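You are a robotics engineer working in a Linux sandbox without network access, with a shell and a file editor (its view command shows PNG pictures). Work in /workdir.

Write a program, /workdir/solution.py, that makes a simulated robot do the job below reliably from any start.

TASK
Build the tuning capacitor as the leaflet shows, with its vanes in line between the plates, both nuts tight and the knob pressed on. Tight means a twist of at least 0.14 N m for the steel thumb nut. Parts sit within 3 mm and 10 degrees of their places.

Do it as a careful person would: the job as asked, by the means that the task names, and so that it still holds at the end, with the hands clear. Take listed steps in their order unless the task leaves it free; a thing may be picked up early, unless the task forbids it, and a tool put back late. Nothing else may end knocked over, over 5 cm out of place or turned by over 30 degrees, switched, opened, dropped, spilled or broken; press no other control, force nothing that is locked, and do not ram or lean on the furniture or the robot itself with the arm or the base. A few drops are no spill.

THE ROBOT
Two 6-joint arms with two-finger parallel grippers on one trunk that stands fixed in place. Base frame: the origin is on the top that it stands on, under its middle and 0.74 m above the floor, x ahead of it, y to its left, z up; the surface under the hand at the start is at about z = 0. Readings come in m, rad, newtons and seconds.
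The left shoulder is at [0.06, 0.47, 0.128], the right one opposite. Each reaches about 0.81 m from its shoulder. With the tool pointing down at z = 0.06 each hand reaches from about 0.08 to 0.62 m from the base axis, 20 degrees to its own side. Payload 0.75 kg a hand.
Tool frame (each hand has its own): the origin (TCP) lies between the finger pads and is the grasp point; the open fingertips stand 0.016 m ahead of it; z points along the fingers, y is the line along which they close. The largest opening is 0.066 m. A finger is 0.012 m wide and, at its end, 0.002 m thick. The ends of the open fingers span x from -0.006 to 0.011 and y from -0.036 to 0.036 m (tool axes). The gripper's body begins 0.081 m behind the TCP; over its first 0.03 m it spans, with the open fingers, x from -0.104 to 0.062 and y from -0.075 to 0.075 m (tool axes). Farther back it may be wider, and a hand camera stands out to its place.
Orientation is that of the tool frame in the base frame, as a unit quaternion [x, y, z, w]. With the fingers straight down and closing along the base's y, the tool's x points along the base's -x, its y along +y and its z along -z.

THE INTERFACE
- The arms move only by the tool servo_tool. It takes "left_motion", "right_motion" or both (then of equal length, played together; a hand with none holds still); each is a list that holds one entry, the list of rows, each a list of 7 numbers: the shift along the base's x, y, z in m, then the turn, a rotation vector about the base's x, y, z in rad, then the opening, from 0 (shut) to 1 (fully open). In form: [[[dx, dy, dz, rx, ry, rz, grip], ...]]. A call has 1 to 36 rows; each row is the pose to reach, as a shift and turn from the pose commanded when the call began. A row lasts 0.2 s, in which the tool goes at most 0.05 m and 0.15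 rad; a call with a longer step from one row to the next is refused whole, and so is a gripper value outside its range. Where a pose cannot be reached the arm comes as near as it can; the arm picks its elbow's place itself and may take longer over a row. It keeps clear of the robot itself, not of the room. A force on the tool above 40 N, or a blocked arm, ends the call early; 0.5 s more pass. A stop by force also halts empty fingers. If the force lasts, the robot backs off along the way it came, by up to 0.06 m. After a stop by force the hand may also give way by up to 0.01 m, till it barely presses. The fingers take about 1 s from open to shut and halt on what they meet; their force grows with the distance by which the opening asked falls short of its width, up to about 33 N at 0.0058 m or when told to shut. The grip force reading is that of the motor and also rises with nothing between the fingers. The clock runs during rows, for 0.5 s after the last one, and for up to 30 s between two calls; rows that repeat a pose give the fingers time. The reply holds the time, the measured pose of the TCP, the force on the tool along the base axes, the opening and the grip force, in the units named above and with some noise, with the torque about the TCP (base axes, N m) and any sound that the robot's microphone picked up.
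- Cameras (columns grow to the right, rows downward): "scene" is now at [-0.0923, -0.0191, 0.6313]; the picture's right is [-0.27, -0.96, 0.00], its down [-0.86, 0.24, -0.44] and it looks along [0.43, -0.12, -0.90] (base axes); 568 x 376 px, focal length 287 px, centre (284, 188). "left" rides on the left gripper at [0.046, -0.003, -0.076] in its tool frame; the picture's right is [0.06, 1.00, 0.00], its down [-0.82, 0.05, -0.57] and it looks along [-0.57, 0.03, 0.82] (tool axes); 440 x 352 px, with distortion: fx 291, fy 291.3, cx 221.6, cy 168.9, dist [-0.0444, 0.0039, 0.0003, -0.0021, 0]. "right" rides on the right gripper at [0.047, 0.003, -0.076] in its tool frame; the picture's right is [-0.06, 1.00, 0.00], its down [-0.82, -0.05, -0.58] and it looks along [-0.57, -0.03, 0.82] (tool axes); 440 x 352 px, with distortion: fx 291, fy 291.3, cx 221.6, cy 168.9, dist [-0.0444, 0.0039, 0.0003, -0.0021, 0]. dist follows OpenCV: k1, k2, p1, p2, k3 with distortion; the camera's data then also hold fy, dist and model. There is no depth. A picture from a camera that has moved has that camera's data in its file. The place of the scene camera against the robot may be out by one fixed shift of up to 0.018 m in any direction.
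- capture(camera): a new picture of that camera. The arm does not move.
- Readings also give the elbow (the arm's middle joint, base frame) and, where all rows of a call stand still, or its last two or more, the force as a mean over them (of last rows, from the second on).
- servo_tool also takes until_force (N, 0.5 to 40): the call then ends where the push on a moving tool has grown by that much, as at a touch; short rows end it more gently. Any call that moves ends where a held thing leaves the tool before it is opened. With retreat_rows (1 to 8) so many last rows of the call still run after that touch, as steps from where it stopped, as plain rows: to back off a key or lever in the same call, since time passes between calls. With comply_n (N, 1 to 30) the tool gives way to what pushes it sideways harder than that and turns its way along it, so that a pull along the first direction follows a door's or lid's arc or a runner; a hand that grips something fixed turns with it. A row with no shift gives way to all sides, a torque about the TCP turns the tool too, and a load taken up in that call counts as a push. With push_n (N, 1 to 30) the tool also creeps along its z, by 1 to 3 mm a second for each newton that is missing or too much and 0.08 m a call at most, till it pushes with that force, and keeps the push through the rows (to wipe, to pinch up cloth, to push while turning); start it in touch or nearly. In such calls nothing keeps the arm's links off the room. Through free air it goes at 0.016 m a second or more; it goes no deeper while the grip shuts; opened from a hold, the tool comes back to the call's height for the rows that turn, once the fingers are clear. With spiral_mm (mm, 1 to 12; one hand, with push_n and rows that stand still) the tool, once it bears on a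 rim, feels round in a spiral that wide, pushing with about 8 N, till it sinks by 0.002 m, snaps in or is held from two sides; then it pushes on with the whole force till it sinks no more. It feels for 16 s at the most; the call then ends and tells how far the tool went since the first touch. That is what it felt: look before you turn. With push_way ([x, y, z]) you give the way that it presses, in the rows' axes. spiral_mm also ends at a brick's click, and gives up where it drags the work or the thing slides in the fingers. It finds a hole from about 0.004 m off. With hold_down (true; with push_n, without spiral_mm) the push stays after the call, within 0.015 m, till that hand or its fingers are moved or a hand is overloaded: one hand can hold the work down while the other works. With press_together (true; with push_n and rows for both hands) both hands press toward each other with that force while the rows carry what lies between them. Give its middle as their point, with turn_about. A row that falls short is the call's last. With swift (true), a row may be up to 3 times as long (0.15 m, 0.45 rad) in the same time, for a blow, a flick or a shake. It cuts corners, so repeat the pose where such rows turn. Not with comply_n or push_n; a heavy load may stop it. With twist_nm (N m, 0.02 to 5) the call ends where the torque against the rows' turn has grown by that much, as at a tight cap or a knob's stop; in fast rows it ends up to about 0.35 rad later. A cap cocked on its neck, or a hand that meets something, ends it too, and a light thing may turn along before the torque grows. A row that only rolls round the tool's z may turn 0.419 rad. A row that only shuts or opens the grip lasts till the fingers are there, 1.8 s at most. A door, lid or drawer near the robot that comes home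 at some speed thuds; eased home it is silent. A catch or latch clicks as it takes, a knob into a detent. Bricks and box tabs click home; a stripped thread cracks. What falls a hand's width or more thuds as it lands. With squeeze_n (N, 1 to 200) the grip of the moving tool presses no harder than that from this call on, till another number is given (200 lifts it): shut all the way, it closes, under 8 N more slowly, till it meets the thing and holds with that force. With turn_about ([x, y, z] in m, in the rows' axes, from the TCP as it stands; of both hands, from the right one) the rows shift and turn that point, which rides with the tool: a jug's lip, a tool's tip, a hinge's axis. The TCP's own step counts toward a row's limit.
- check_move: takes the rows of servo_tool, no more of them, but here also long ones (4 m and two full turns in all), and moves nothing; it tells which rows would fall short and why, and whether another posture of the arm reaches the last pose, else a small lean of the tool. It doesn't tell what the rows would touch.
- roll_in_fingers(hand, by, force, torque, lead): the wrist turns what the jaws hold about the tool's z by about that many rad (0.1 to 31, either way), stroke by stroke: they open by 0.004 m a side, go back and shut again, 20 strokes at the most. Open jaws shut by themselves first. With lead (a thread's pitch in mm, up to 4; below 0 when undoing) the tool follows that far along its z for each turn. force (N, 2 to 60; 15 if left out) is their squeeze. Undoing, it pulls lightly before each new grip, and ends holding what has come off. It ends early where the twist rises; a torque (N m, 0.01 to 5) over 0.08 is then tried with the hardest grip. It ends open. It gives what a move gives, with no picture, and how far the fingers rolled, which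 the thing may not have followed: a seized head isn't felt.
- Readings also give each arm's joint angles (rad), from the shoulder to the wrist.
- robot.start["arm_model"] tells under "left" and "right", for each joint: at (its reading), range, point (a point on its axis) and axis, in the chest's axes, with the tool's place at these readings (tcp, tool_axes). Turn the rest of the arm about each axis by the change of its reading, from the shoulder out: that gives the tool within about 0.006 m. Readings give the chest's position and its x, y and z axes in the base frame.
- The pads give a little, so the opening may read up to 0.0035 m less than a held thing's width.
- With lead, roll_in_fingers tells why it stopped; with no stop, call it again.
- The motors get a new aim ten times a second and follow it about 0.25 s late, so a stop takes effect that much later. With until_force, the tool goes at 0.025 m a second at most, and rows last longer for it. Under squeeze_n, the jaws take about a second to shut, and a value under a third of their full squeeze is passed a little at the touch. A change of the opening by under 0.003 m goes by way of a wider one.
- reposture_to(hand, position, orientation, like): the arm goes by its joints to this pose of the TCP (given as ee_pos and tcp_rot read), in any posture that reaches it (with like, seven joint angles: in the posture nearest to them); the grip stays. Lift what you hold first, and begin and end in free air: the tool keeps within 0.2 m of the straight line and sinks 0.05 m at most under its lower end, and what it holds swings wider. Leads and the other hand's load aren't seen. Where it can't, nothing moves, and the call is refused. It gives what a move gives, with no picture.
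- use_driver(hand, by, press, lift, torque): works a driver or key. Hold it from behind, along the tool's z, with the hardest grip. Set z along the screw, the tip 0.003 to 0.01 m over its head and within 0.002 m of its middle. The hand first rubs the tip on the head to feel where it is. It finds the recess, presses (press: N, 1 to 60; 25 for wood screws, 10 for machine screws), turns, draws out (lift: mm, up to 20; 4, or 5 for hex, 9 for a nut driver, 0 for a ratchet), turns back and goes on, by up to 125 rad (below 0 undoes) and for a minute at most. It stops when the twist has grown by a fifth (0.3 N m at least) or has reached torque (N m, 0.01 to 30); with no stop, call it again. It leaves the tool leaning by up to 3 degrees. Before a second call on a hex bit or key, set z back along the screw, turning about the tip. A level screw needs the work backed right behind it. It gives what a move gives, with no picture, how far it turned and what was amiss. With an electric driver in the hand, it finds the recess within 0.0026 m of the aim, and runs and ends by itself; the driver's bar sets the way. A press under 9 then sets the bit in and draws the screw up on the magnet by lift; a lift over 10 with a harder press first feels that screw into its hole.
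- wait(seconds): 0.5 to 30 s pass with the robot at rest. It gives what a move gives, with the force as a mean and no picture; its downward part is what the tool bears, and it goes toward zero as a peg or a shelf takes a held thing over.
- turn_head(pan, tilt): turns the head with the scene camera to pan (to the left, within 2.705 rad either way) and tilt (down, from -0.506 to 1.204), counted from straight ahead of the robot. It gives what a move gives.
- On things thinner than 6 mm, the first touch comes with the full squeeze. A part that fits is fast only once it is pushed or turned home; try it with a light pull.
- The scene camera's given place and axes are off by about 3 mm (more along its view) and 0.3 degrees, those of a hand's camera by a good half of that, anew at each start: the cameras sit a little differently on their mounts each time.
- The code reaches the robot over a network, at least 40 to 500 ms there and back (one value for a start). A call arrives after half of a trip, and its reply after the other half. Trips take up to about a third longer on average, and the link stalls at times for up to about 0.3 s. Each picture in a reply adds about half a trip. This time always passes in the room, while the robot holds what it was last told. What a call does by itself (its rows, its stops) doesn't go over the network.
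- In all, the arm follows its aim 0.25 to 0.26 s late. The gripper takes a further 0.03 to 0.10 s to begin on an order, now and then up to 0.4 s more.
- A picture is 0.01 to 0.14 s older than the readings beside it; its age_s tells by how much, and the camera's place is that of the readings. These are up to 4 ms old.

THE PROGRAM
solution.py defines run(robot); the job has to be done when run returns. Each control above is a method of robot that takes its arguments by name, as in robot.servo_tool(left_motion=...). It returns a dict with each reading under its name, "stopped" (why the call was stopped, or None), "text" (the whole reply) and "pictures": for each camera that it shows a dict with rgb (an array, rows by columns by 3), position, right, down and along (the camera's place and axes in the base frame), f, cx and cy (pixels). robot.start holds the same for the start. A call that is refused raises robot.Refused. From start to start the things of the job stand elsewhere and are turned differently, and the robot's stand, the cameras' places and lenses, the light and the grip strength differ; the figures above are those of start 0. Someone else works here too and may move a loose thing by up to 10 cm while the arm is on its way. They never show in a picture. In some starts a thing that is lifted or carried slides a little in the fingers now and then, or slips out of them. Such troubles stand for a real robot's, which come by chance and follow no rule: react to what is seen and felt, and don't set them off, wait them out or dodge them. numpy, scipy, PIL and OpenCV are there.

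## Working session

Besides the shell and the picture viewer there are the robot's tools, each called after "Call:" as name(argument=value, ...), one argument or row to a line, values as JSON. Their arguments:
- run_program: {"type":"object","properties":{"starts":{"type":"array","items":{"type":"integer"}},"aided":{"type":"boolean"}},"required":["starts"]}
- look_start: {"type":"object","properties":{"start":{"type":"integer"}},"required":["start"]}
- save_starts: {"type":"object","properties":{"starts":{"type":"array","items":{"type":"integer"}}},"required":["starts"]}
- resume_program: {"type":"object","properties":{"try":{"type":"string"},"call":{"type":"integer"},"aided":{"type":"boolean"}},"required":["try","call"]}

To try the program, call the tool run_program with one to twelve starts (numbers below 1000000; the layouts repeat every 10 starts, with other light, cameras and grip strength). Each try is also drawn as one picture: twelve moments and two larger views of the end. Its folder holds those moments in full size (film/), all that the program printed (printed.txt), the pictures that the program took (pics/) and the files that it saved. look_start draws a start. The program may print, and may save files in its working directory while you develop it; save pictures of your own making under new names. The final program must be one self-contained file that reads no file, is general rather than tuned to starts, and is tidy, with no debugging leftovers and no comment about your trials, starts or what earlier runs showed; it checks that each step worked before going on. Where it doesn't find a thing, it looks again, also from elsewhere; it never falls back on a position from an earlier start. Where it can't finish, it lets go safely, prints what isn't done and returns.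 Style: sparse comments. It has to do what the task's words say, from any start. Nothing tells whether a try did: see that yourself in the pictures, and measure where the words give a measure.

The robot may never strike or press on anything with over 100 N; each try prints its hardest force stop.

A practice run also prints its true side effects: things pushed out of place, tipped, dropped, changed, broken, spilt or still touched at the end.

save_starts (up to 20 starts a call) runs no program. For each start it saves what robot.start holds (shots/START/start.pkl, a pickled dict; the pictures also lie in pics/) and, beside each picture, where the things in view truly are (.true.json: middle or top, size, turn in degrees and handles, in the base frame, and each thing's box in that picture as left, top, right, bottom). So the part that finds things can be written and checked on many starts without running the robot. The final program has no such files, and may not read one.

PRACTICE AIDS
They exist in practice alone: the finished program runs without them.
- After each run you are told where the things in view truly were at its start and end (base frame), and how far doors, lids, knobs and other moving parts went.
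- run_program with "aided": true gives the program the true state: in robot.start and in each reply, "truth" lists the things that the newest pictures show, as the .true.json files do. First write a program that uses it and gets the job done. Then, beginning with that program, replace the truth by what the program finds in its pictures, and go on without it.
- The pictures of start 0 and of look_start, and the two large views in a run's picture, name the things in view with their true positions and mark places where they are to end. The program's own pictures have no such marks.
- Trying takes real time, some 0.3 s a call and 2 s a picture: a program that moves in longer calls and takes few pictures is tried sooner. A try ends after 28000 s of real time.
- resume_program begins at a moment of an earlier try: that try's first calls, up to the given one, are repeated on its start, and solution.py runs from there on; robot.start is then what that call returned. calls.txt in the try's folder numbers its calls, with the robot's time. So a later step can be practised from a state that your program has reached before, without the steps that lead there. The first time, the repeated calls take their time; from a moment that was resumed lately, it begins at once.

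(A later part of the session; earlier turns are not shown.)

```bash
cd /workdir && cat src/50_world.py
```

```text
# ---------------------------------------------------------------- calibration

class Calibration:
    """A Kalman filter over both arms' errors and the foot's pose, fed by pictures of the foot."""
    ARM = np.r_[0.015, 0.012, 0.012, 0.04, 0.035, 0.035, 0.015, 0.015, 0.1, [0.8 * MM] * 3, [0.003] * 3]
    LOCAL = spread(0.1, 0.12, 0.04, 0.03)

    def __init__(self, arms, foot):
        self.arms, self.foot = arms, foot
        self.restart()

    def block(self, arm):
        first = 15 * self.arms.index(arm)
        return slice(first, first + 15)

    def restart(self):
        self.P = np.diag(np.r_[self.ARM, self.ARM, np.zeros(6)] ** 2)
        self.P[30:, 30:] = spread(12, 0.3, 0.03, 2)

    def predict(self, view, T):
        """A thing's pose in a hand camera's axes, and how the arm's errors change it."""
        arm = view.arm
        seen = inv(arm.camera(view.q)) @ T
        slope = [log6(inv(seen) @ inv(arm.camera(view.q, arm.errors + d)) @ T) / 1e-5 for d in 1e-5 * np.eye(15)]
        return seen, np.stack(slope, 1)

    def loosen(self, xy, yaw):
        self.P[30:, 30:] += spread(xy, 0, 0, yaw)

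    def update(self, view, model, rough=False):
        prior, slope = self.predict(view, self.foot)
        J = np.zeros((6, 36))
        J[:, self.block(view.arm)], J[:, 30:] = slope, np.eye(6)
        S = J @ self.P @ J.T + self.LOCAL
        trials = [inv(prior) @ search(view, FOOT.model, prior, S, 45).T] if rough else [np.eye(4)]
        found = search(view, model, prior, S, 6, trials)
        good = found.score > 0.45 and found.count > 30 and found.cost < 60
        if good:
            gain = self.P @ J.T @ np.linalg.inv(S)
            step = gain @ log6(inv(prior) @ found.T)
            self.P -= gain @ (S - found.cov) @ gain.T
            for arm in self.arms:
                arm.errors = arm.errors + step[self.block(arm)]
            self.foot = self.foot @ exp6(step[30:])
            block = self.block(view.arm)
            self.P[block, block] += np.diag((0.003 * self.ARM) ** 2)
        view.T = view.arm.camera(view.q)
        return good


# ---------------------------------------------------------------- what lies on the bench

class Item:
    """A part with its pose and that pose's covariance."""

    def __init__(self, kind, T, cov, score=0.0):
        self.kind, self.T, self.cov, self.score = kind, T, cov, score

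    def solids(self):
        return self.kind.model.at(self.T)

    def covers(self, point, margin):
        local = act(inv(self.T), [*point[:2], self.T[2, 3]])[:2]
        hull = cv2.convexHull(np.float32(self.kind.standing.corners()[:, :2]))
        return cv2.pointPolygonTest(hull, (float(local[0]), float(local[1])), True) > -margin


class Bench:
    """Finds the foot, the board and the loose parts, and keeps track of what has been built."""
    CEILING = 0.152
    MARGIN = 0.13
    KINDS = [PLATE, END_PLATE, VANE, KNOB, SHAFT, SLEEVE, NUT]

    def __init__(self, robot):
        self.robot = robot
        self.arms = [Arm(robot, 'left'), Arm(robot, 'right')]
        self.items, self.built, self.fixtures = [], [], []
        self.board = self.calibration = None

    @property
    def foot(self):
        return self.calibration.foot

    def assembly(self):
        return FOOT.standing.at(self.foot) + [s for item in self.built for s in item.kind.model.at(self.foot @ item.T)]

    def room(self, without=None):
        loose = [s for item in self.items if item is not without for s in item.solids()]
        return Room(BOARD.model.at(self.board) + self.assembly() + self.fixtures + loose)

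    def beyond_board(self, points):
        local = (np.atleast_2d(points)[:, :2] - self.board[:2, 3]) @ self.board[:2, :2]
        return (np.abs(local) - BOARD.model.corners()[:, :2].max(0)).max(1)

    def grounds(self, point, margin=0.0):
        """The heights of what may be under this point."""
        out = self.beyond_board(point)[0]
        return [z for z, possible in ((BOARD.height, out < margin), (0.0, out >= -margin)) if possible]

    # moves

    def lifted(self, arm, tool):
        points = hand_shape(66)[0]
        if arm.held:
            points = np.vstack([points, act(arm.held.T, arm.held.kind.model.corners())])
        return shift(z=max(0.0, self.CEILING - act(tool, points)[:, 2].min())) @ tool

    def way(self, arm, goal):
        stops = [self.lifted(arm, arm.tool()), self.lifted(arm, goal), goal]
        return [T for T, before in zip(stops, [arm.tool()] + stops)
                if T is goal or np.abs(gap(before, T)).max() > 3 * MM]

    def travel(self, arm, goal, **options):
        """Goes to a pose over the top of everything, with the other arm out of the way."""
        for other in self.arms:
            if other is not arm:
                self.park(other)
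        self.go(arm, *self.way(arm, goal), **options)

    def go(self, arm, *goals, **options):
        if not arm.move(*goals, **options):
            raise Trouble(f'the {arm.side} arm was stopped: {arm.reply["stopped"]}')

    def park(self, arm):
        side = np.sign(arm.shoulder[1])
        goal = pointing_down(arm.shoulder[0] + 0.17, arm.shoulder[1] - 0.09 * side, 0.25, -0.5 * side)
        if np.linalg.norm(gap(arm.tool(), goal)[:3]) > 0.03:
            self.go(arm, *self.way(arm, goal))

    # the first look

    def overview(self):
        for arm in self.arms:
            self.park(arm)
        return View(self.robot.capture(camera='scene')['pictures']['scene'])

    def find_foot(self):
        for pan, tilt in ((-0.15, 1.15), (0.35, 1.0), (-0.6, 1.0)):
            self.robot.turn_head(pan=pan, tilt=tilt)
            view = self.overview()
            rows = np.vstack([scan(view, FOOT, BOARD.height, (x, y), 0.25, 3 * MM)
                              for x in (0.15, 0.4) for y in (-0.25, 0, 0.25)])
            for _, x, y, yaw in rows[np.argsort(-rows[:, 0])[:3]]:
                prior = inv(view.T) @ shift(x, y, BOARD.height) @ spin(yaw)
                found = fit(view, FOOT.standing, prior, spread(5, 10, 0.3, 3), reaches=(3, 2, 1.5, 1.5))
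                if found.score > 0.7:
                    T = view.T @ found.T
                    return shift(T[0, 3], T[1, 3], BOARD.height) @ spin(yaw_of(T))
        raise Trouble('the foot is nowhere to be seen')

    def calibrate(self):
        for arm in self.arms:
            self.park(arm)
            for turn_by in (0.0, 0.6, -0.6):
                if turn_by or arm.width < 0.06:
                    self.go(arm, arm.tool() @ spin(turn_by), grip=FULL_OPEN, rest=4)
                if arm.find_fingers(arm.look()):
                    break
        self.calibration = Calibration(self.arms, self.find_foot())
        views = []
        for arm in self.arms:
            toward = self.foot[:2, 3] - arm.shoulder[:2]
            heading, side = np.arctan2(toward[1], toward[0]), np.sign(arm.shoulder[1])
            for yaw, back, z, lean in ((0.3, 0.09, 0.2, 0), (1.3, 0.07, 0.17, 0), (-1.3, 0.08, 0.17, 0),
                                       (-0.2, 0.15, 0.175, 0.35), (0, 0.045, 0.165, 0)):
                yaw = heading + side * yaw
                goal = pointing_down(*(self.foot[:2, 3] - back * np.array([np.cos(yaw), np.sin(yaw)])), z, yaw, lean)
                while arm.joints(goal) is None or arm.joints(goal)[2] < 0.7:
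                    goal[:2, 3] -= 0.02 * toward
                self.travel(arm, goal)
                views.append(arm.look())
                self.calibration.update(views[-1], FOOT.standing, rough=True)
        self.calibration.restart()
        good = [view.arm for view in views if self.calibration.update(view, FOOT.standing)]
        if any(good.count(arm) < 3 for arm in self.arms):
            raise Trouble('the hand cameras do not show the foot well enough')
        return views

    def foot_model(self):
        return FOOT.standing.behind([s for item in self.built for s in item.kind.model.at(item.T)])

    def scene(self):
        """A picture of the scene camera, its place corrected by where it shows the foot."""
        view = self.overview()
        found = search(view, self.foot_model(), inv(view.T) @ self.foot, spread(12, 10, 0.15, 0.7), 14)
        if found.score > 0.5:
            view.T = self.foot @ inv(found.T)
        if self.board is None:
            self.find_board(view)
        view.balance = self.white_balance([view])
        return view

    def find_board(self, view):
        prior = inv(view.T) @ self.foot @ shift(z=-BOARD.height)
        found = search(view, BOARD.model, prior, spread(40, 0.5, 0.1, 3), 30, [spin(a * DEG) for a in (0, -4, 4, 90)])
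        if found.score < 0.6:
            raise Trouble('the board under the foot is not to be seen')
        T = view.T @ found.T
        self.board = shift(T[0, 3], T[1, 3]) @ spin(yaw_of(T))

    def white_balance(self, views):
        """Colour gains that make the board grey."""
        grid = np.stack(np.meshgrid(*[np.linspace(-0.95, 0.95, 40)] * 2, [1.0]), -1).reshape(-1, 3)
        points = act(self.board, grid * BOARD.model.corners().max(0))
        points = points[np.linalg.norm(points[:, :2] - self.foot[:2, 3], axis=1) > 0.11]
        colours = np.vstack([view.sample(uv[None])[0][view.sees(uv)] for view in views for uv in [view.project(points)]])
        shares = np.median(colours / colours.mean(1, keepdims=True).clip(1), 0)
        return np.float32(1 / shares)

    # loose parts

    def taken(self, point, others):
        if any(np.linalg.norm(T[:2, 3] - point) < 0.016 for _, T in self.fixtures):
            return True
        return Item(FOOT, self.foot, None).covers(point, 0) or any(item.covers(point, 2 * MM) for item in others)

    def spot(self, view, kind, centre, radius, anywhere=False):
        """Parts of one kind that a picture shows within a circle, the likeliest first."""
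        far = view.T[2, 3] > 0.45
        step = (2.5 if kind.radius > 0.03 else 1.5) * MM * (1 if far else 0.65)
        if kind.tint:
            places = blobs(view, kind.tint, 0.018, *((200, 900) if kind is SHAFT else (20, 500)))
            if kind is SHAFT:
                places = places + 9 * MM * unit((places - view.T[:3, 3]) * [1, 1, 0])
            tiles = [(p[:2], 0.024) for p in places if np.linalg.norm(p[:2] - centre) < radius]
        else:
            count = int(2 * radius / 0.15) + 1
            size = 2 * radius / count
            offsets = (np.arange(count) + 0.5) * size - radius
            tiles = [(centre + (x, y), size) for x in offsets for y in offsets]
        found = []
        for place, size in tiles:
            rim = np.c_[ring(*place, size / 3, 8), np.full(8, 0.015)]
            if self.beyond_board(rim).min() > self.MARGIN or not view.sees(view.project(rim)).any():
                continue
            if far and kind.tint:
                found.append(self.guess(view, kind, place))
                continue
            for form in [kind] + ([LYING[kind]] if kind in LYING and not far else []):
                for ground in self.grounds(place, size / 2):
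                    for raised in kind.raised if anywhere or not far else kind.raised[:1]:
                        for merit, x, y, yaw in scan(view, form, ground + raised, place, size, step):
                            if merit > 0.28 and ground in self.grounds(np.array([x, y]), 6 * MM):
                                found.append(self.judge(view, form, shift(x, y, ground + raised) @ spin(yaw), far))
        kept = []
        for item in sorted(found, key=lambda item: -item.score):
            if item.score > (0.85 if far else 0.5) and self.beyond_board(item.T[:2, 3])[0] < self.MARGIN:
                if not any(apart(item.T, other.T) < 0.65 * kind.width + 3 * MM for other in kept):
                    kept.append(item)
        return kept

    def guess(self, view, kind, place):
        """A part of which only a patch of colour shows."""
        z = self.grounds(place)[0]
        if kind is not SHAFT:
            place = view.on_level(view.project(np.r_[place, 0.018]), z + kind.height / 2)[0]
        return Item(kind, shift(place[0], place[1], z), spread(4, 1, 0.2, 0.1), 0.9)

    def judge(self, view, kind, T, far):
        cov = spread(3, 1.2, 1.0 if kind is SHAFT else 0.25, 8 if kind.period else 0.1)
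        model = kind.standing.behind([(s, inv(T) @ own) for s, own in self.fixtures])
        found = fit(view, model, inv(view.T) @ T, cov, reaches=(2, 1.5, 1.5) if far else (3, 2, 1.5, 1.5))
        shown = found.count / max(1, len(shown_edges(model, found.T)))
        return Item(kind, view.T @ found.T, found.cov, found.score * min(1, shown / 0.6))

    def survey(self, kinds, anywhere=False):
        view = self.scene()
        self.items = []
        for kind in [kind for kind in self.KINDS if kind in kinds]:
            for item in self.spot(view, kind, self.board[:2, 3], 0.4, anywhere):
                if not self.taken(item.T[:2, 3], self.items):
                    self.items.append(item)
```

```bash
cd /workdir && cat src/60_skills.py dev/hooks.py dev/exp4.py
```

```text
# ---------------------------------------------------------------- handling

class Seat:
    """A part's place in the foot's axes, the height at which it meets its rods, and the holes that must line up."""

    def __init__(self, kind, xy, z, entry, holes=((0, 0),)):
        self.kind, self.entry = kind, entry * MM
        self.T = shift(xy[0] * MM, xy[1] * MM, z * MM)
        self.holes = np.array([(x, y, 0) for x, y in holes]) * MM

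    def turns(self):
        period = self.kind.period or 15 * DEG
        return [self.T @ spin(yaw) for yaw in np.arange(0, 2 * np.pi - 0.01, period)]


class Handler(Bench):
    """Picks parts up and lowers them onto their rods."""
    STEADY = spread(0.3, 0.15, 0.3, 0.6)
    SLIDING = spread(2.0, 4.0, 4.0, 2.0)

    def opening(self, kind):
        return min(FULL_OPEN, kind.width + (9 if kind.radius < 0.03 else 12) * MM)

    def hand_cost(self, arm, tool, width, room):
        """How awkward a pose of the hand is; None where it cannot be taken."""
        clearance = room.clearance(tool, width)
        if clearance < 0.8 * MM:
            return None
        joints = [arm.joints(T) for T in (tool, self.lifted(arm, shift(z=0.02) @ tool))]
        if any(q is None for q in joints):
            return None
        corners = act(tool, hand_shape(round(width / MM))[0])
        overhang = max(0.0, self.beyond_board(corners[corners[:, 2] < 0.2]).max(initial=0))
        stretched = max(0.0, 0.8 - min(q[2] for q in joints))
        return 0.5 * max(0.0, 5 - clearance / MM) + overhang / 0.03 + 5 * stretched + max(0.0, abs(joints[0][5]) - 2.2)

    def put_poses(self, arm, seat, in_tool, room):
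        """Ways to hold a part in its seat: rows of cost and the part's pose in the foot's axes."""
        options = []
        for T in seat.turns():
            tool = self.foot @ T @ inv(in_tool)
            key = (arm.side, *(tool[:3] * 200).round().ravel())
            if key not in room.known:
                room.known[key] = self.hand_cost(arm, tool, seat.kind.width + 6 * MM, room)
            if room.known[key] is not None:
                options.append((room.known[key] + 0.8 * abs(wrap(yaw_of(inv(self.foot) @ tool @ DOWN))), T))
        return sorted(options, key=lambda option: option[0])

    def clutter(self, view, item, tool):
        """How much the picture shows of other things where the fingertips would land."""
        half = self.opening(item.kind) / 2
        pad = [(x * MM, side * (half + y * MM), 0.0165) for x in range(-5, 11) for y in range(-2, 6) for side in (1, -1)]
        uv = view.project(act(tool, pad))
        own = cv2.convexHull(np.float32(view.project(act(item.T, item.kind.standing.corners()))))
        uv = uv[view.sees(uv) & [cv2.pointPolygonTest(own, tuple(p), True) < -2.5 for p in uv.tolist()]]
        u, v = np.rint(uv).astype(int).T + 80
        return 8 * np.max([m[v, u] for m in view.edge_maps()], 0).clip(0.25).sum() / len(pad) - 2 * len(uv) / len(pad)

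    def plan(self, item, seat, arms, view=None):
        """The best arm and grip, in the part's axes, for taking a part to its seat."""
        room, options = self.room(item), []
        width = self.opening(item.kind)
        for arm in arms:
            for grip in item.kind.grips:
                tool = item.T @ grip
                cost = self.hand_cost(arm, tool, width, room)
                puts = cost is not None and self.put_poses(arm, seat, inv(grip), room)
                if puts:
                    cost += puts[0][0] + 0.3 * abs(arm.joints(tool)[5] - (arm.q[5] if view else 0))
                    if view is not None and item.kind.radius < 0.03:
                        cost += 3 * self.clutter(view, item, tool)
                    options.append((cost + (arm.side == 'left'), arm, grip))
        for _, arm, grip in sorted(options, key=lambda option: option[0])[:12]:
            if self.possible(arm, item.T @ grip):
                return arm, grip
        return None

    def possible(self, arm, goal):
        try:
            return arm.can(arm.route(self.way(arm, goal)))
        except Trouble:
            return False

    def clear_height(self, poses, width, room):
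        """The least rise at which the hand can pass through these poses."""
        between = [pose(A[:3, :3], A[:3, 3] + t * (B - A)[:3, 3])
                   for A, B in zip(poses, poses[1:]) for t in np.linspace(0, 1, 5)]
        rise = 0.0
        while min(room.clearance(shift(z=rise) @ T, width) for T in between) < 7 * MM:
            rise += 8 * MM
        return rise

    def refine(self, view, item):
        item.cov = item.cov + spread(0.25, 0.2, 0.1, 0.1)
        found = search(view, item.kind.standing, inv(view.T) @ item.T, item.cov, 6)
        if found.score > 0.45:
            item.T, item.cov = view.T @ found.T, found.cov
        return found.score > 0.45

    def approach(self, arm, item, grip):
        """Looks at a part from above and returns it as seen from there, with the picture."""
        tool = self.lifted(arm, item.T @ grip)
        goals = [T for T in (tool @ shift(back) for back in (0.04, 0.02, 0.0)) if self.possible(arm, T)]
        self.travel(arm, (goals or [tool])[0], grip=FULL_OPEN)
        view = arm.look()
        others = [other for other in self.items if other is not item]
        seen = [found for found in self.spot(view, item.kind.upright, item.T[:2, 3], 0.035)
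                if not self.taken(found.T[:2, 3], [other for other in others if other.kind.upright is not item.kind.upright])]
        self.items = others
        if not seen:
            return None, view
        found = min(seen, key=lambda found: apart(found.T, item.T) / 0.05 - found.score)
        self.items = [other for other in others if apart(other.T, found.T) > 8 * MM] + [found]
        return found, view

    def grasp(self, arm, item, grip):
        """Measures the part from near by and closes the fingers on it."""
        kind = item.kind
        above = shift(z=kind.height + 0.012 - (grip @ TIPS)[2, 3]) @ item.T @ grip
        near = above @ shift(-0.022 if kind.radius < 0.03 else 0.015)
        if arm.joints(near) is None:
            near = above
        rise = shift(z=self.clear_height([near, above], FULL_OPEN, self.room(item)))
        self.travel(arm, rise @ near)
        if not self.refine(arm.look(), item):
            return False
        self.go(arm, rise @ shift(z=kind.height + 0.012 - (grip @ TIPS)[2, 3]) @ item.T @ grip)
        if not self.refine(arm.look(), item):
            return False
        tool, tips = item.T @ grip, [TIPS[:3, 3]]
        over = shift(z=min(kind.height, 0.03) + 0.004 - min((grip @ TIPS)[2, 3], 0.02)) @ tool
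        if kind is SHAFT:
            over = shift(z=0.03) @ tool
        self.go(arm, over, grip=self.opening(kind), rest=2)
        arm.settle(over, tips, 1.0 * MM)
        self.go(arm, tool, speed=0.08)
        if arm.tool()[2, 3] - tool[2, 3] > 4.5 * MM:
            return False
        arm.settle(tool, tips, 1.2 * MM, 3)
        arm.jaws(0)
        if abs(arm.width + 1.5 * MM - kind.width) > 3.5 * MM:
            return False
        arm.held = Item(kind, inv(arm.tool()) @ item.T, None)
        arm.held.T[1, 3] = inv(grip)[1, 3]
        self.items.remove(item)
        self.regard(arm, spread(0.8, 0.25, 0.5, 2 if kind.period else 0.1))
        return True

    def regard(self, arm, cov=None):
        """Looks how the part lies in the fingers; returns the picture with that part masked."""
        view, held = arm.look(), arm.held
        prior = arm.hand @ held.T
        found = search(view, held.kind.model, prior, self.STEADY if cov is None else cov, 2)
        held.T, held.score = inv(arm.hand) @ found.T, found.score
        for solid, T in held.kind.model.at(found.T):
            view.hide(act(T, solid.corners()), 3)
        return view

    def pick(self, seat):
        """Takes up a part for this seat; returns the arm that holds it."""
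        side = np.sign(seat.T[1, 3])
        for _ in range(4):
            items = [item for item in self.items if item.kind.upright is seat.kind]
            for item in sorted(items, key=lambda item: -round(item.score, 1) - 0.1 * side * item.T[1, 3]):
                choice = self.plan(item, seat, self.arms)
                if choice:
                    break
            else:
                raise Trouble(f'no {seat.kind.name} can be taken')
            arm = choice[0]
            item, view = self.approach(arm, item, choice[1])
            choice = item and item.kind is seat.kind and self.plan(item, seat, [arm], view)
            if choice and self.grasp(arm, item, choice[1]):
                if seat.kind is SHAFT:
                    self.fixtures.append((HOLDER, item.T))
                    self.go(arm, shift(z=0.035) @ arm.tool(), speed=0.08)
                self.go(arm, self.lifted(arm, arm.tool()))
                return arm
            if item in self.items:
                self.items.remove(item)
            self.let_go(arm, self.opening(seat.kind))
        raise Trouble(f'the {seat.kind.name} could not be picked up')

    def let_go(self, arm, width):
        arm.jaws(width)
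        arm.held = None
        self.go(arm, self.lifted(arm, arm.tool()))

    def insert(self, arm, seat):
        """Lowers the held part over its rods and down to its seat."""
        place = self.put_poses(arm, seat, arm.held.T, self.room())[0][1]

        def goal(z):
            return self.foot @ shift(z=z - place[2, 3]) @ place @ inv(arm.held.T)

        def height():
            return (inv(self.foot) @ arm.tool() @ arm.held.T)[2, 3]

        self.travel(arm, goal(seat.entry + 0.022))
        self.calibration.update(self.regard(arm), self.foot_model())
        self.go(arm, goal(seat.entry + 0.004), speed=0.08)
        self.calibration.update(self.regard(arm), self.foot_model())
        for attempt in range(4):
            arm.settle(goal(seat.entry + 0.003), act(arm.held.T, seat.holes), 0.4 * MM, 7)
            z = seat.entry - 0.008
            self.go(arm, goal(z), speed=0.03, contact=True)
            self.regard(arm)
            if height() - z < 4.5 * MM:
                break
            self.go(arm, goal(seat.entry + 0.004), speed=0.05, contact=True)
        else:
            raise Trouble(f'the {seat.kind.name} does not go on')
        while z > place[2, 3] + 0.001:
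            z = max(z - 0.022, place[2, 3])
            self.go(arm, goal(z), speed=0.06, contact=True)
            self.regard(arm)
            if height() - z > 6 * MM:
                raise Trouble(f'the {seat.kind.name} sticks')
        self.let_go(arm, seat.kind.width + 6 * MM)
        self.built.append(Item(seat.kind, place, None))


def seats():
    pair = [(0, 56), (0, -56)]
    steps = [Seat(SHAFT, BUSH, 6.5, 28)]
    for level in range(4):
        z = 28 + 16 * level
        steps.append(Seat(PLATE, (11, 0), z, 115, pair))
        if level < 3:
            steps.append(Seat(VANE, BUSH, z + 8.5, 124.5))
        steps += [Seat(SLEEVE, post, z + 2, 115) for post in POSTS]
    steps.append(Seat(END_PLATE, (11, 0), 92, 124.5, pair + [(-28, 0)]))
    return steps + [Seat(NUT, post, 98, 115) for post in POSTS] + [Seat(KNOB, BUSH, 108, 124.5)]
import pickle, time, sys, traceback
DEV = dict(views=[], moves=[], T0=time.time(), calls=0, t=0, marks=[])
np.set_printoptions(precision=2, suppress=True, linewidth=200)
def say(*a): print('[%d %ds]' % (DEV['calls'], DEV['t']), *a)
def _wrap_robot(robot):
    class W:
        Refused = robot.Refused
        start = robot.start
        def __getattr__(self, name):
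            f = getattr(robot, name)
            def g(**kw):
                DEV['calls'] += 1
                r = f(**kw)
                DEV['t'] = r.get('t', DEV.get('t'))
                extra = [l for l in r['text'].split('\n') if any(w in l for w in ('sound', 'heard', 'click', 'thud', 'crack'))]
                if r.get('stopped') or extra: say('!!', name, r.get('stopped'), extra)
                if name == 'check_move' and ('short' in r['text'] or not DEV.get('cm')): DEV['cm'] = 1; say('check', r['text'][:110])
                if name == 'roll_in_fingers' or 'push_n' in kw or 'twist_nm' in kw: say(name, [l for l in r['text'].split('\n') if not l.startswith(('left_', 'right_', 'chest', 'head', 't:'))])
                if name == 'capture' and kw['camera'] == 'scene': _keep(View(r['pictures']['scene']), None)
                return r
            return g
    return W()
def _keep(v, arm):
    v.rec = dict(png=cv2.imencode('.png', v.rgb)[1], f=v.f, c=v.c, dist=v.dist, T=v.T, call=DEV['calls'], tag=DEV.get('tag'), fits=[], side='scene', hand=None, id=len(DEV['views']))
    if arm: v.rec.update(q=v.q, side=arm.side, width=v.width, hand=arm.hand, balance=arm.balance)
    DEV['views'].append(v.rec)
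def _hook(cls, name):
    def deco(g):
        f = getattr(cls, name)
        setattr(cls, name, lambda self, *a, **k: g(f, self, *a, **k))
    return deco
def _mark(view, label, model, T, score):
    if hasattr(view, 'rec'):
        E = shown_edges(model, T); uv, _, ok = across(view, T, E)
        view.rec['fits'].append(dict(label=label, T=T, score=score, uv=np.float32(uv[ok])))
@_hook(Arm, 'look')
def _(f, self):
    v = f(self); _keep(v, self); DEV['view'] = v
    return v
@_hook(Arm, 'follow')
def _(f, self, path, *a, **kw):
    q0, aim0 = self.q, self.aim
    r = f(self, path, *a, **kw)
    F = np.array(self.reply[self.side + '_wrist_force'])
    if len(path):
        miss = gap(self.tool(path[-1]), self.tool())
        DEV['moves'].append(dict(side=self.side, q0=q0, aim0=aim0, path=np.array(path), q=self.q, aim=self.aim, miss=miss, F=F, call=DEV['calls'], tag=DEV.get('tag'), kw=kw))
        if kw.get('contact') or np.abs(miss[:3]).max() > .005: say('   move z %.1f miss' % (self.tool()[2, 3] * 1e3), miss * 1e3, 'F', F)
    else: say('   jaws %.1f' % (self.width * 1e3), 'force', self.reply[self.side + '_gripper_force'])
    return r
@_hook(Arm, 'settle')
def _(f, self, goal, points, *a, **k):
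    n = DEV['calls']; f(self, goal, points, *a, **k)
    say('   settle n=%d miss %.2f dz %.1f' % (DEV['calls'] - n, self.miss(goal, points) * 1e3, (self.tool()[2, 3] - goal[2, 3]) * 1e3))
_search = search
def search(*a, **k):
    DEV['found'] = _search(*a, **k); return DEV['found']
@_hook(Calibration, 'update')
def _(f, self, view, model, *a, **k):
    before = inv(view.arm.camera(view.q)) @ self.foot
    r = f(self, view, model, *a, **k); F = DEV['found']; _mark(view, 'foot', model, F.T, F.score)
    say('  cal v%d' % view.rec['id'], r, '%.2f n%d cost %.1f' % (F.score, F.count, F.cost), 'top moved', (act(inv(before) @ F.T, [0.011, 0, .115]) - [0.011, 0, .115]) * 1e3)
    return r
@_hook(Handler, 'refine')
def _(f, self, view, item):
    T0 = item.T; r = f(self, view, item); F = DEV['found']; _mark(view, item.kind.name, item.kind.standing, F.T, F.score)
    say('  refine v%d' % view.rec['id'], '%.2f n%d' % (F.score, F.count), item.T[:3, 3] * 1e3, 'by', log6(inv(T0) @ item.T) * 1e3)
    return r
@_hook(Handler, 'approach')
def _(f, self, arm, item, grip):
    r, view = f(self, arm, item, grip)
    if r: _mark(view, r.kind.name, r.kind.standing, inv(view.T) @ r.T, r.score)
    say('  approach v%d' % view.rec['id'], arm.side, item.T[:3, 3] * 1e3, r and (r.kind.name, round(r.score, 2), r.T[:3, 3] * 1e3, round(yaw_of(r.T) / DEG)))
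    return r, view
@_hook(Handler, 'regard')
def _(f, self, arm, *a, **k):
    T0 = arm.held.T; view = f(self, arm, *a, **k); h = arm.held
    if h:
        free = view.free; view.free = np.ones_like(free); _mark(view, 'held', h.kind.model, arm.hand @ h.T, h.score); view.free = free
        say('  held v%d %.2f w%.1f' % (view.rec['id'], h.score, arm.width * 1e3), 'at', h.T[:3, 3] * 1e3, 'by', gap(T0, h.T) * 1e3, 'in foot', (inv(self.foot) @ arm.tool() @ h.T)[:3, 3] * 1e3)
    return view
@_hook(Bench, 'survey')
def _(f, self, *a, **k):
    f(self, *a, **k); say('survey', *['%s(%d,%d,%.2f)' % (i.kind.name, *i.T[:2, 3] * 1e3, i.score) for i in self.items])
def dump(**extra):
    DEV.update(extra)
    pickle.dump({k: v for k, v in DEV.items() if k not in ('view', 'found')}, open('log.pkl', 'wb'))
def run(robot):
    robot = _wrap_robot(robot)
    try: go(robot)
    except Exception: traceback.print_exc(file=sys.stdout)
    finally: dump(); print('real', time.time() - DEV['T0'], 'cpu', time.process_time()); print('\n' * 1500)
def go(robot):
    f = round(robot.start['pictures']['scene']['f'])
    h = Handler(robot)
    views = h.calibrate()
    say(log6(h.foot) * 1e3, *[a.errors * 1e3 for a in h.arms])
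    h.survey(h.KINDS)
    for arm in h.arms: arm.balance = h.white_balance([v for v in views if v.arm is arm])
    S = seats()
    todo = {287: S[:3], 281: [S[1], S[3], S[4]], 247: [Seat(SLEEVE, POSTS[0], 28, 115), Seat(SLEEVE, POSTS[1], 28, 115), Seat(END_PLATE, (11, 0), 92, 115, [(0, 56), (0, -56)])], 228: [S[0], S[2], S[6]]}[f]
    for seat in todo:
        DEV['tag'] = seat.kind.name; say('STEP', seat.kind.name)
        arm = h.pick(seat)
        h.insert(arm, seat)
        h.go(arm, arm.tool() @ shift(.03), grip=FULL_OPEN); h.calibration.update(arm.look(), h.foot_model())
```

Call:
run_program(
  starts=[0,3,6,9],
)

```text
start 0: the program ran to its end; ended at 208 s after 100 calls; force stops 0; side effects: var plate0 is still touched; picture: runs/007_start0/film.png
truly, at the start (base frame, m): square shaft middle [0.329, -0.192, 0.068], turned -90.0 degrees; fixed plate middle [0.099, 0.144, 0.02], turned -90.0 degrees; brass sleeve middle [0.373, -0.145, 0.016], turned 88.0 degrees; brass sleeve middle [0.197, -0.206, 0.016], turned 6.0 degrees; fixed plate middle [0.179, 0.144, 0.02], turned -90.0 degrees; brass sleeve middle [0.238, 0.047, 0.016], turned -110.0 degrees; brass sleeve middle [0.04, -0.229, 0.007], turned -177.0 degrees; fixed plate middle [0.259, 0.144, 0.02], turned -90.0 degrees; brass sleeve middle [0.291, 0.027, 0.016], turned 149.0 degrees; brass sleeve middle [0.131, -0.217, 0.016], turned -119.0 degrees; fixed plate middle [0.339, 0.144, 0.02], turned -90.0 degrees; brass sleeve middle [0.23, -0.394, 0.007], turned -46.0 degrees; brass sleeve middle [-0.002, -0.282, 0.007], turned -113.0 degrees; copper vane middle [0.109, -0.302, 0.017], turned -90.0 degrees; copper vane middle [0.197, -0.302, 0.017], turned -90.0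 degrees; copper vane middle [0.285, -0.302, 0.017], turned -90.0 degrees
truly, at the end (base frame, m): square shaft middle [0.174, -0.064, 0.074], turned 88.0 degrees; fixed plate middle [0.208, -0.063, 0.061], turned -90.0 degrees; brass sleeve middle [0.373, -0.145, 0.016], turned 88.0 degrees; brass sleeve middle [0.197, -0.206, 0.016], turned 6.0 degrees; fixed plate middle [0.179, 0.144, 0.02], turned -90.0 degrees; brass sleeve middle [0.238, 0.047, 0.016], turned -110.0 degrees; brass sleeve middle [0.04, -0.229, 0.007], turned -177.0 degrees; fixed plate middle [0.259, 0.144, 0.02], turned -90.0 degrees; brass sleeve middle [0.291, 0.027, 0.016], turned 149.0 degrees; brass sleeve middle [0.131, -0.217, 0.016], turned -119.0 degrees; fixed plate middle [0.339, 0.144, 0.02], turned -90.0 degrees; brass sleeve middle [0.23, -0.394, 0.007], turned -46.0 degrees; brass sleeve middle [-0.002, -0.282, 0.007], turned -113.0 degrees; copper vane middle [0.109, -0.302, 0.017], turned -90.0 degrees; copper vane middle [0.197, -0.302, 0.017], turned -90.0 degrees; copper vane middle [0.285, -0.302, 0.017], turned -90.0 degrees
  move z 108.7 miss [-0.29  1.11  1.28 -1.86 -0.41 -3.78] F [ 2.8 -7.4  4.9]
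[96 202s]   held v30 0.86 w42.1 at [35.51  5.59 13.28] by [ 0.06 -0.02 -0.06 -0.77 -1.55  0.17] in foot [10.65  0.81 86.47]
[97 204s]    move z 89.8 miss [-0.54  1.47  4.45 -9.85 -4.32  0.84] F [ 2.9 -6.8  5.1]
[98 204s]   held v31 0.83 w42.1 at [35.54  5.6  13.26] by [ 0.04  0.01 -0.02  0.18 -0.18  0.38] in foot [10.28  0.65 67.8 ]
[99 207s]    move z 69.6 miss [ -0.52   1.14   6.3  -21.34  -6.19   4.26] F [ 1.9 -7.5  5. ]
[100 207s]   held v32 0.63 w42.1 at [35.98  5.42 13.38] by [ 0.43 -0.17  0.12 -0.05 10.6  -2.17] in foot [10.76  0.1  48.03]
Traceback (most recent call last):
  File "solution.py", line 1341, in run
    try: go(robot)
         ~~^^^^^^^
  File "solution.py", line 1356, in go
    h.insert(arm, seat)
    ~~~~~~~~^^^^^^^^^^^
  File "solution.py", line 1232, in insert
    raise Trouble(f'the {seat.kind.name} sticks')
<run_path>.Trouble: the plate sticks
real 420.635422706604 cpu 42.393343266

start 3: the program ran to its end; ended at 145 s after 63 calls; force stops 0; side effects: var plate0 is still touched; picture: runs/007_start3/film.png
truly, at the start (base frame, m): square shaft middle [0.329, -0.192, 0.068], turned -90.0 degrees; fixed plate middle [0.099, 0.144, 0.02], turned -90.0 degrees; brass sleeve middle [0.171, 0.042, 0.016], turned -89.0 degrees; brass sleeve middle [0.237, -0.384, 0.007], turned -133.0 degrees; fixed plate middle [0.179, 0.144, 0.02], turned -90.0 degrees; brass sleeve middle [-0.031, 0.1, 0.007], turned -94.0 degrees; brass sleeve middle [0.372, -0.155, 0.016], turned 138.0 degrees; fixed plate middle [0.259, 0.144, 0.02], turned -90.0 degrees; brass sleeve middle [0.325, -0.221, 0.016], turned -3.0 degrees; brass sleeve middle [0.108, -0.211, 0.016], turned -135.0 degrees; fixed plate middle [0.339, 0.144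, 0.02], turned -90.0 degrees; brass sleeve middle [0.016, -0.182, 0.007], turned -66.0 degrees; brass sleeve middle [0.378, -0.249, 0.016], turned 103.0 degrees; copper vane middle [0.109, -0.302, 0.017], turned -90.0 degrees; copper vane middle [0.197, -0.302, 0.017], turned -90.0 degrees; copper vane middle [0.285, -0.302, 0.017], turned -90.0 degrees
truly, at the end (base frame, m): square shaft middle [0.329, -0.192, 0.068], turned -90.0 degrees; fixed plate middle [0.208, -0.063, 0.061], turned -90.0 degrees; brass sleeve middle [0.171, 0.042, 0.016], turned -89.0 degrees; brass sleeve middle [0.237, -0.384, 0.007], turned -133.0 degrees; fixed plate middle [0.179, 0.144, 0.02], turned -90.0 degrees; brass sleeve middle [-0.031, 0.1, 0.007], turned -94.0 degrees; brass sleeve middle [0.372, -0.155, 0.016], turned 138.0 degrees; fixed plate middle [0.259, 0.144, 0.02], turned -90.0 degrees; brass sleeve middle [0.325, -0.221, 0.016], turned -3.0 degrees; brass sleeve middle [0.108, -0.211, 0.016], turned -135.0 degrees; fixed plate middle [0.339, 0.144, 0.02], turned -90.0 degrees; brass sleeve middle [0.016, -0.182, 0.007], turned -66.0 degrees; brass sleeve middle [0.378, -0.249, 0.016], turned 103.0 degrees; copper vane middle [0.109, -0.302, 0.017], turned -90.0 degrees; copper vane middle [0.197, -0.302, 0.017], turned -90.0 degrees; copper vane middle [0.285, -0.302, 0.017], turned -90.0 degrees
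140s]    move z 107.3 miss [-1.56  1.74 -0.75 -0.    5.51 -1.74] F [ 1.4 -4.7  2.3]
[59 140s]   held v21 0.82 w42.0 at [35.12  6.5  14.24] by [ 0.07 -0.02 -0.04 -0.62  0.02 -0.6 ] in foot [ 9.66  1.67 84.42]
[60 142s]    move z 90.6 miss [-2.19  1.54  4.58 -6.19  2.16 -3.4 ] F [ 0.9 -4.8  5.3]
[61 142s]   held v22 0.83 w42.0 at [35.17  6.5  14.18] by [ 0.05 -0.01 -0.06 -0.04  0.06 -0.42] in foot [ 9.24  1.54 67.92]
[62 144s]    move z 70.0 miss [ -2.25   1.64   6.11 -14.63  -2.47  -3.29] F [-3.4  2.8  3. ]
[63 144s]   held v23 0.43 w42.0 at [35.73  6.52 14.26] by [0.56 0.02 0.09 0.08 8.47 3.32] in foot [ 9.14  0.8  47.41]
Traceback (most recent call last):
  File "solution.py", line 1341, in run
    try: go(robot)
         ~~^^^^^^^
  File "solution.py", line 1356, in go
    h.insert(arm, seat)
    ~~~~~~~~^^^^^^^^^^^
  File "solution.py", line 1232, in insert
    raise Trouble(f'the {seat.kind.name} sticks')
<run_path>.Trouble: the plate sticks
real 322.395544052124 cpu 39.788121492

start 6: the program ran to its end; ended at 257 s after 162 calls; force stops 0; side effects: none; picture: runs/007_start6/film.png
truly, at the start (base frame, m): square shaft middle [0.329, -0.192, 0.068], turned -90.0 degrees; fixed plate middle [0.099, 0.144, 0.02], turned -90.0 degrees; brass sleeve middle [0.362, -0.167, 0.016], turned -97.0 degrees; brass sleeve middle [0.155, -0.195, 0.016], turned 67.0 degrees; fixed plate middle [0.179, 0.144, 0.02], turned -90.0 degrees; brass sleeve middle [0.4, -0.238, 0.007], turned -94.0 degrees; brass sleeve middle [0.277, -0.216, 0.016], turned 79.0 degrees; fixed plate middle [0.259, 0.144, 0.02], turned -90.0 degrees; brass sleeve middle [0.376, -0.321, 0.016], turned 87.0 degrees; brass sleeve middle [0.339, -0.315, 0.016], turned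 -54.0 degrees; fixed plate middle [0.339, 0.144, 0.02], turned -90.0 degrees; brass sleeve middle [0.094, 0.044, 0.016], turned -151.0 degrees; brass sleeve middle [0.047, -0.142, 0.007], turned 101.0 degrees; copper vane middle [0.109, -0.302, 0.017], turned -90.0 degrees; copper vane middle [0.197, -0.302, 0.017], turned -90.0 degrees; copper vane middle [0.285, -0.302, 0.017], turned -90.0 degrees
truly, at the end (base frame, m): square shaft middle [0.329, -0.192, 0.068], turned -90.0 degrees; fixed plate middle [0.099, 0.144, 0.02], turned -90.0 degrees; brass sleeve middle [0.362, -0.167, 0.016], turned -97.0 degrees; brass sleeve middle [0.155, -0.195, 0.016], turned 67.0 degrees; fixed plate middle [0.179, 0.144, 0.02], turned -90.0 degrees; brass sleeve middle [0.4, -0.238, 0.007], turned -94.0 degrees; brass sleeve middle [0.277, -0.216, 0.016], turned 79.0 degrees; fixed plate middle [0.259, 0.144, 0.02], turned -90.0 degrees; brass sleeve middle [0.376, -0.321, 0.016], turned 87.0 degrees; brass sleeve middle [0.202, -0.12, 0.046], turned 167.0 degrees; fixed plate middle [0.339, 0.144, 0.02], turned -90.0 degrees; brass sleeve middle [0.094, 0.044, 0.016], turned -151.0 degrees; copper vane middle [0.109, -0.302, 0.017], turned -90.0 degrees; copper vane middle [0.197, -0.302, 0.017], turned -90.0 degrees; copper vane middle [0.285, -0.302, 0.017], turned -90.0 degrees; white end plate middle [0.192, -0.064, 0.056], turned -90.0 degrees
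w57.5 at [  2.34 -10.    15.71] by [ 0.02  0.02  0.03 -0.22 -0.4  -0.39] in foot [ 11.53   0.54 137.38]
[147 239s]   cal v46 False 1.00 n9 cost 1.2 top moved [ 0.16 -0.01 -0.04]
[149 241s]   held v47 0.84 w57.5 at [  2.32 -10.01  15.76] by [-0.03 -0.01  0.05 -0.43 -0.44 -0.2 ] in foot [ 10.82  -0.77 121.82]
[149 241s]   cal v47 False 1.00 n9 cost 0.0 top moved [ 0. -0. -0.]
[154 248s]    settle n=5 miss 0.22 dz 1.0
[155 250s]    move z 132.2 miss [-0.13 -0.04  0.56  1.35  0.87 -0.43] F [1.  1.  4.2]
[156 250s]   held v48 0.87 w57.5 at [  2.35 -10.    15.8 ] by [ 0.03  0.01  0.04 -0.34 -0.59 -0.23] in foot [ 10.84   0.02 107.3 ]
[157 252s]    move z 117.8 miss [-0.4   0.24  1.15  1.55  1.27  0.64] F [0.8 2.3 4.8]
[158 252s]   held v49 0.77 w57.5 at [  2.33 -10.    15.83] by [-0.02 -0.    0.03 -0.62 -0.41  0.24] in foot [11.07  0.45 93.2 ]
[159 253s]    jaws 63.6 force 0.1
[162 256s]   cal v50 True 0.92 n113 cost 2.8 top moved [ 0.3  -0.07 -0.07]
real 551.3541474342346 cpu 50.804619481

start 9: the program ran to its end; ended at 309 s after 155 calls; force stops 0; side effects: none; picture: runs/007_start9/film.png
truly, at the start (base frame, m): square shaft middle [0.329, -0.192, 0.068], turned -90.0 degrees; fixed plate middle [0.099, 0.144, 0.02], turned -90.0 degrees; fixed plate middle [0.179, 0.144, 0.02], turned -90.0 degrees; brass sleeve middle [0.371, -0.263, 0.016], turned 45.0 degrees; brass sleeve middle [0.303, -0.234, 0.016], turned -127.0 degrees; fixed plate middle [0.259, 0.144, 0.02], turned -90.0 degrees; fixed plate middle [0.339, 0.144, 0.02], turned -90.0 degrees; brass sleeve middle [0.367, -0.313, 0.016], turned -113.0 degrees; copper vane middle [0.109, -0.302, 0.017], turned -90.0 degrees; copper vane middle [0.197, -0.302, 0.017], turned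 -90.0 degrees; copper vane middle [0.285, -0.302, 0.017], turned -90.0 degrees; white end plate middle [0.322, -0.064, 0.022], turned -90.0 degrees; steel thumb nut middle [0.095, 0.006, 0.016], turned -90.0 degrees; steel thumb nut middle [0.095, -0.054, 0.016], turned -90.0 degrees; tuning knob middle [0.095, -0.119, 0.021], turned -90.0 degrees; orange t-shirt middle [0.278, 0.398, 0.051], its own corners (two of the hem, then the upper outer ends) [[0.279, 0.484, 0.001], [0.25, 0.446, 0.002], [0.187, 0.32, 0.001], [0.207, 0.464, 0.001]], the middle of its top edge [0.241, 0.344, 0.077], 11% lying open
truly, at the end (base frame, m): square shaft middle [0.175, -0.064, 0.074], turned 90.0 degrees; fixed plate middle [0.099, 0.144, 0.02], turned -90.0 degrees; brass sleeve middle [0.232, -0.201, 0.016], turned 24.0 degrees; fixed plate middle [0.179, 0.144, 0.02], turned -90.0 degrees; brass sleeve middle [0.371, -0.263, 0.016], turned 45.0 degrees; brass sleeve middle [0.303, -0.234, 0.016], turned -127.0 degrees; fixed plate middle [0.259, 0.144, 0.02], turned -90.0 degrees; fixed plate middle [0.339, 0.144, 0.02], turned -90.0 degrees; brass sleeve middle [0.367, -0.313, 0.016], turned -113.0 degrees; copper vane middle [0.192, -0.065, 0.055], turned -90.0 degrees; copper vane middle [0.193, -0.065, 0.071], turned -90.0 degrees; copper vane middle [0.285, -0.302, 0.017], turned -90.0 degrees; white end plate middle [0.322, -0.064, 0.022], turned -90.0 degrees; steel thumb nut middle [0.095, 0.006, 0.016], turned -90.0 degrees; steel thumb nut middle [0.095, -0.054, 0.016], turned -90.0 degrees; tuning knob middle [0.095, -0.119, 0.021], turned -90.0 degrees
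44 293s]    move z 149.0 miss [-0.42 -1.78  1.03  0.65 -1.14  0.54] F [0.6 1.5 4.5]
[145 293s]   held v41 0.78 w18.7 at [ 2.52 -0.07 22.59] by [0.01 0.   0.01 0.12 0.39 0.17] in foot [-17.85  -1.87 117.2 ]
[146 295s]    move z 125.5 miss [-0.11 -2.01 -0.46  0.27 -0.42  0.13] F [-0.4  3.1  4.7]
[147 295s]   held v42 0.73 w18.7 at [ 2.66  0.01 22.58] by [ 0.15  0.09 -0.01  1.55 -3.27 -4.59] in foot [-17.94  -1.86  94.04]
[148 298s]    move z 105.3 miss [-0.21 -1.54  1.35  5.73 -4.08 -1.44] F [0.6 3.6 5.1]
[149 298s]   held v43 0.73 w18.7 at [ 2.75  0.13 22.53] by [ 0.09  0.12 -0.05  2.02 -1.56 17.4 ] in foot [-17.48  -1.65  73.55]
[150 301s]    move z 85.1 miss [-0.   -1.47  1.19  4.49 -1.17 -2.04] F [0.1 4.  5.8]
[151 301s]   held v44 0.67 w18.7 at [ 2.78  0.07 22.51] by [ 0.02 -0.06 -0.02  0.39 -0.46  4.  ] in foot [-17.53  -1.6   53.68]
[152 304s]    jaws 25.6 force 0.1
[155 308s]   cal v45 True 0.90 n310 cost 0.5 top moved [-0.03 -0.06 -0.04]
real 657.8997247219086 cpu 46.888671947
```

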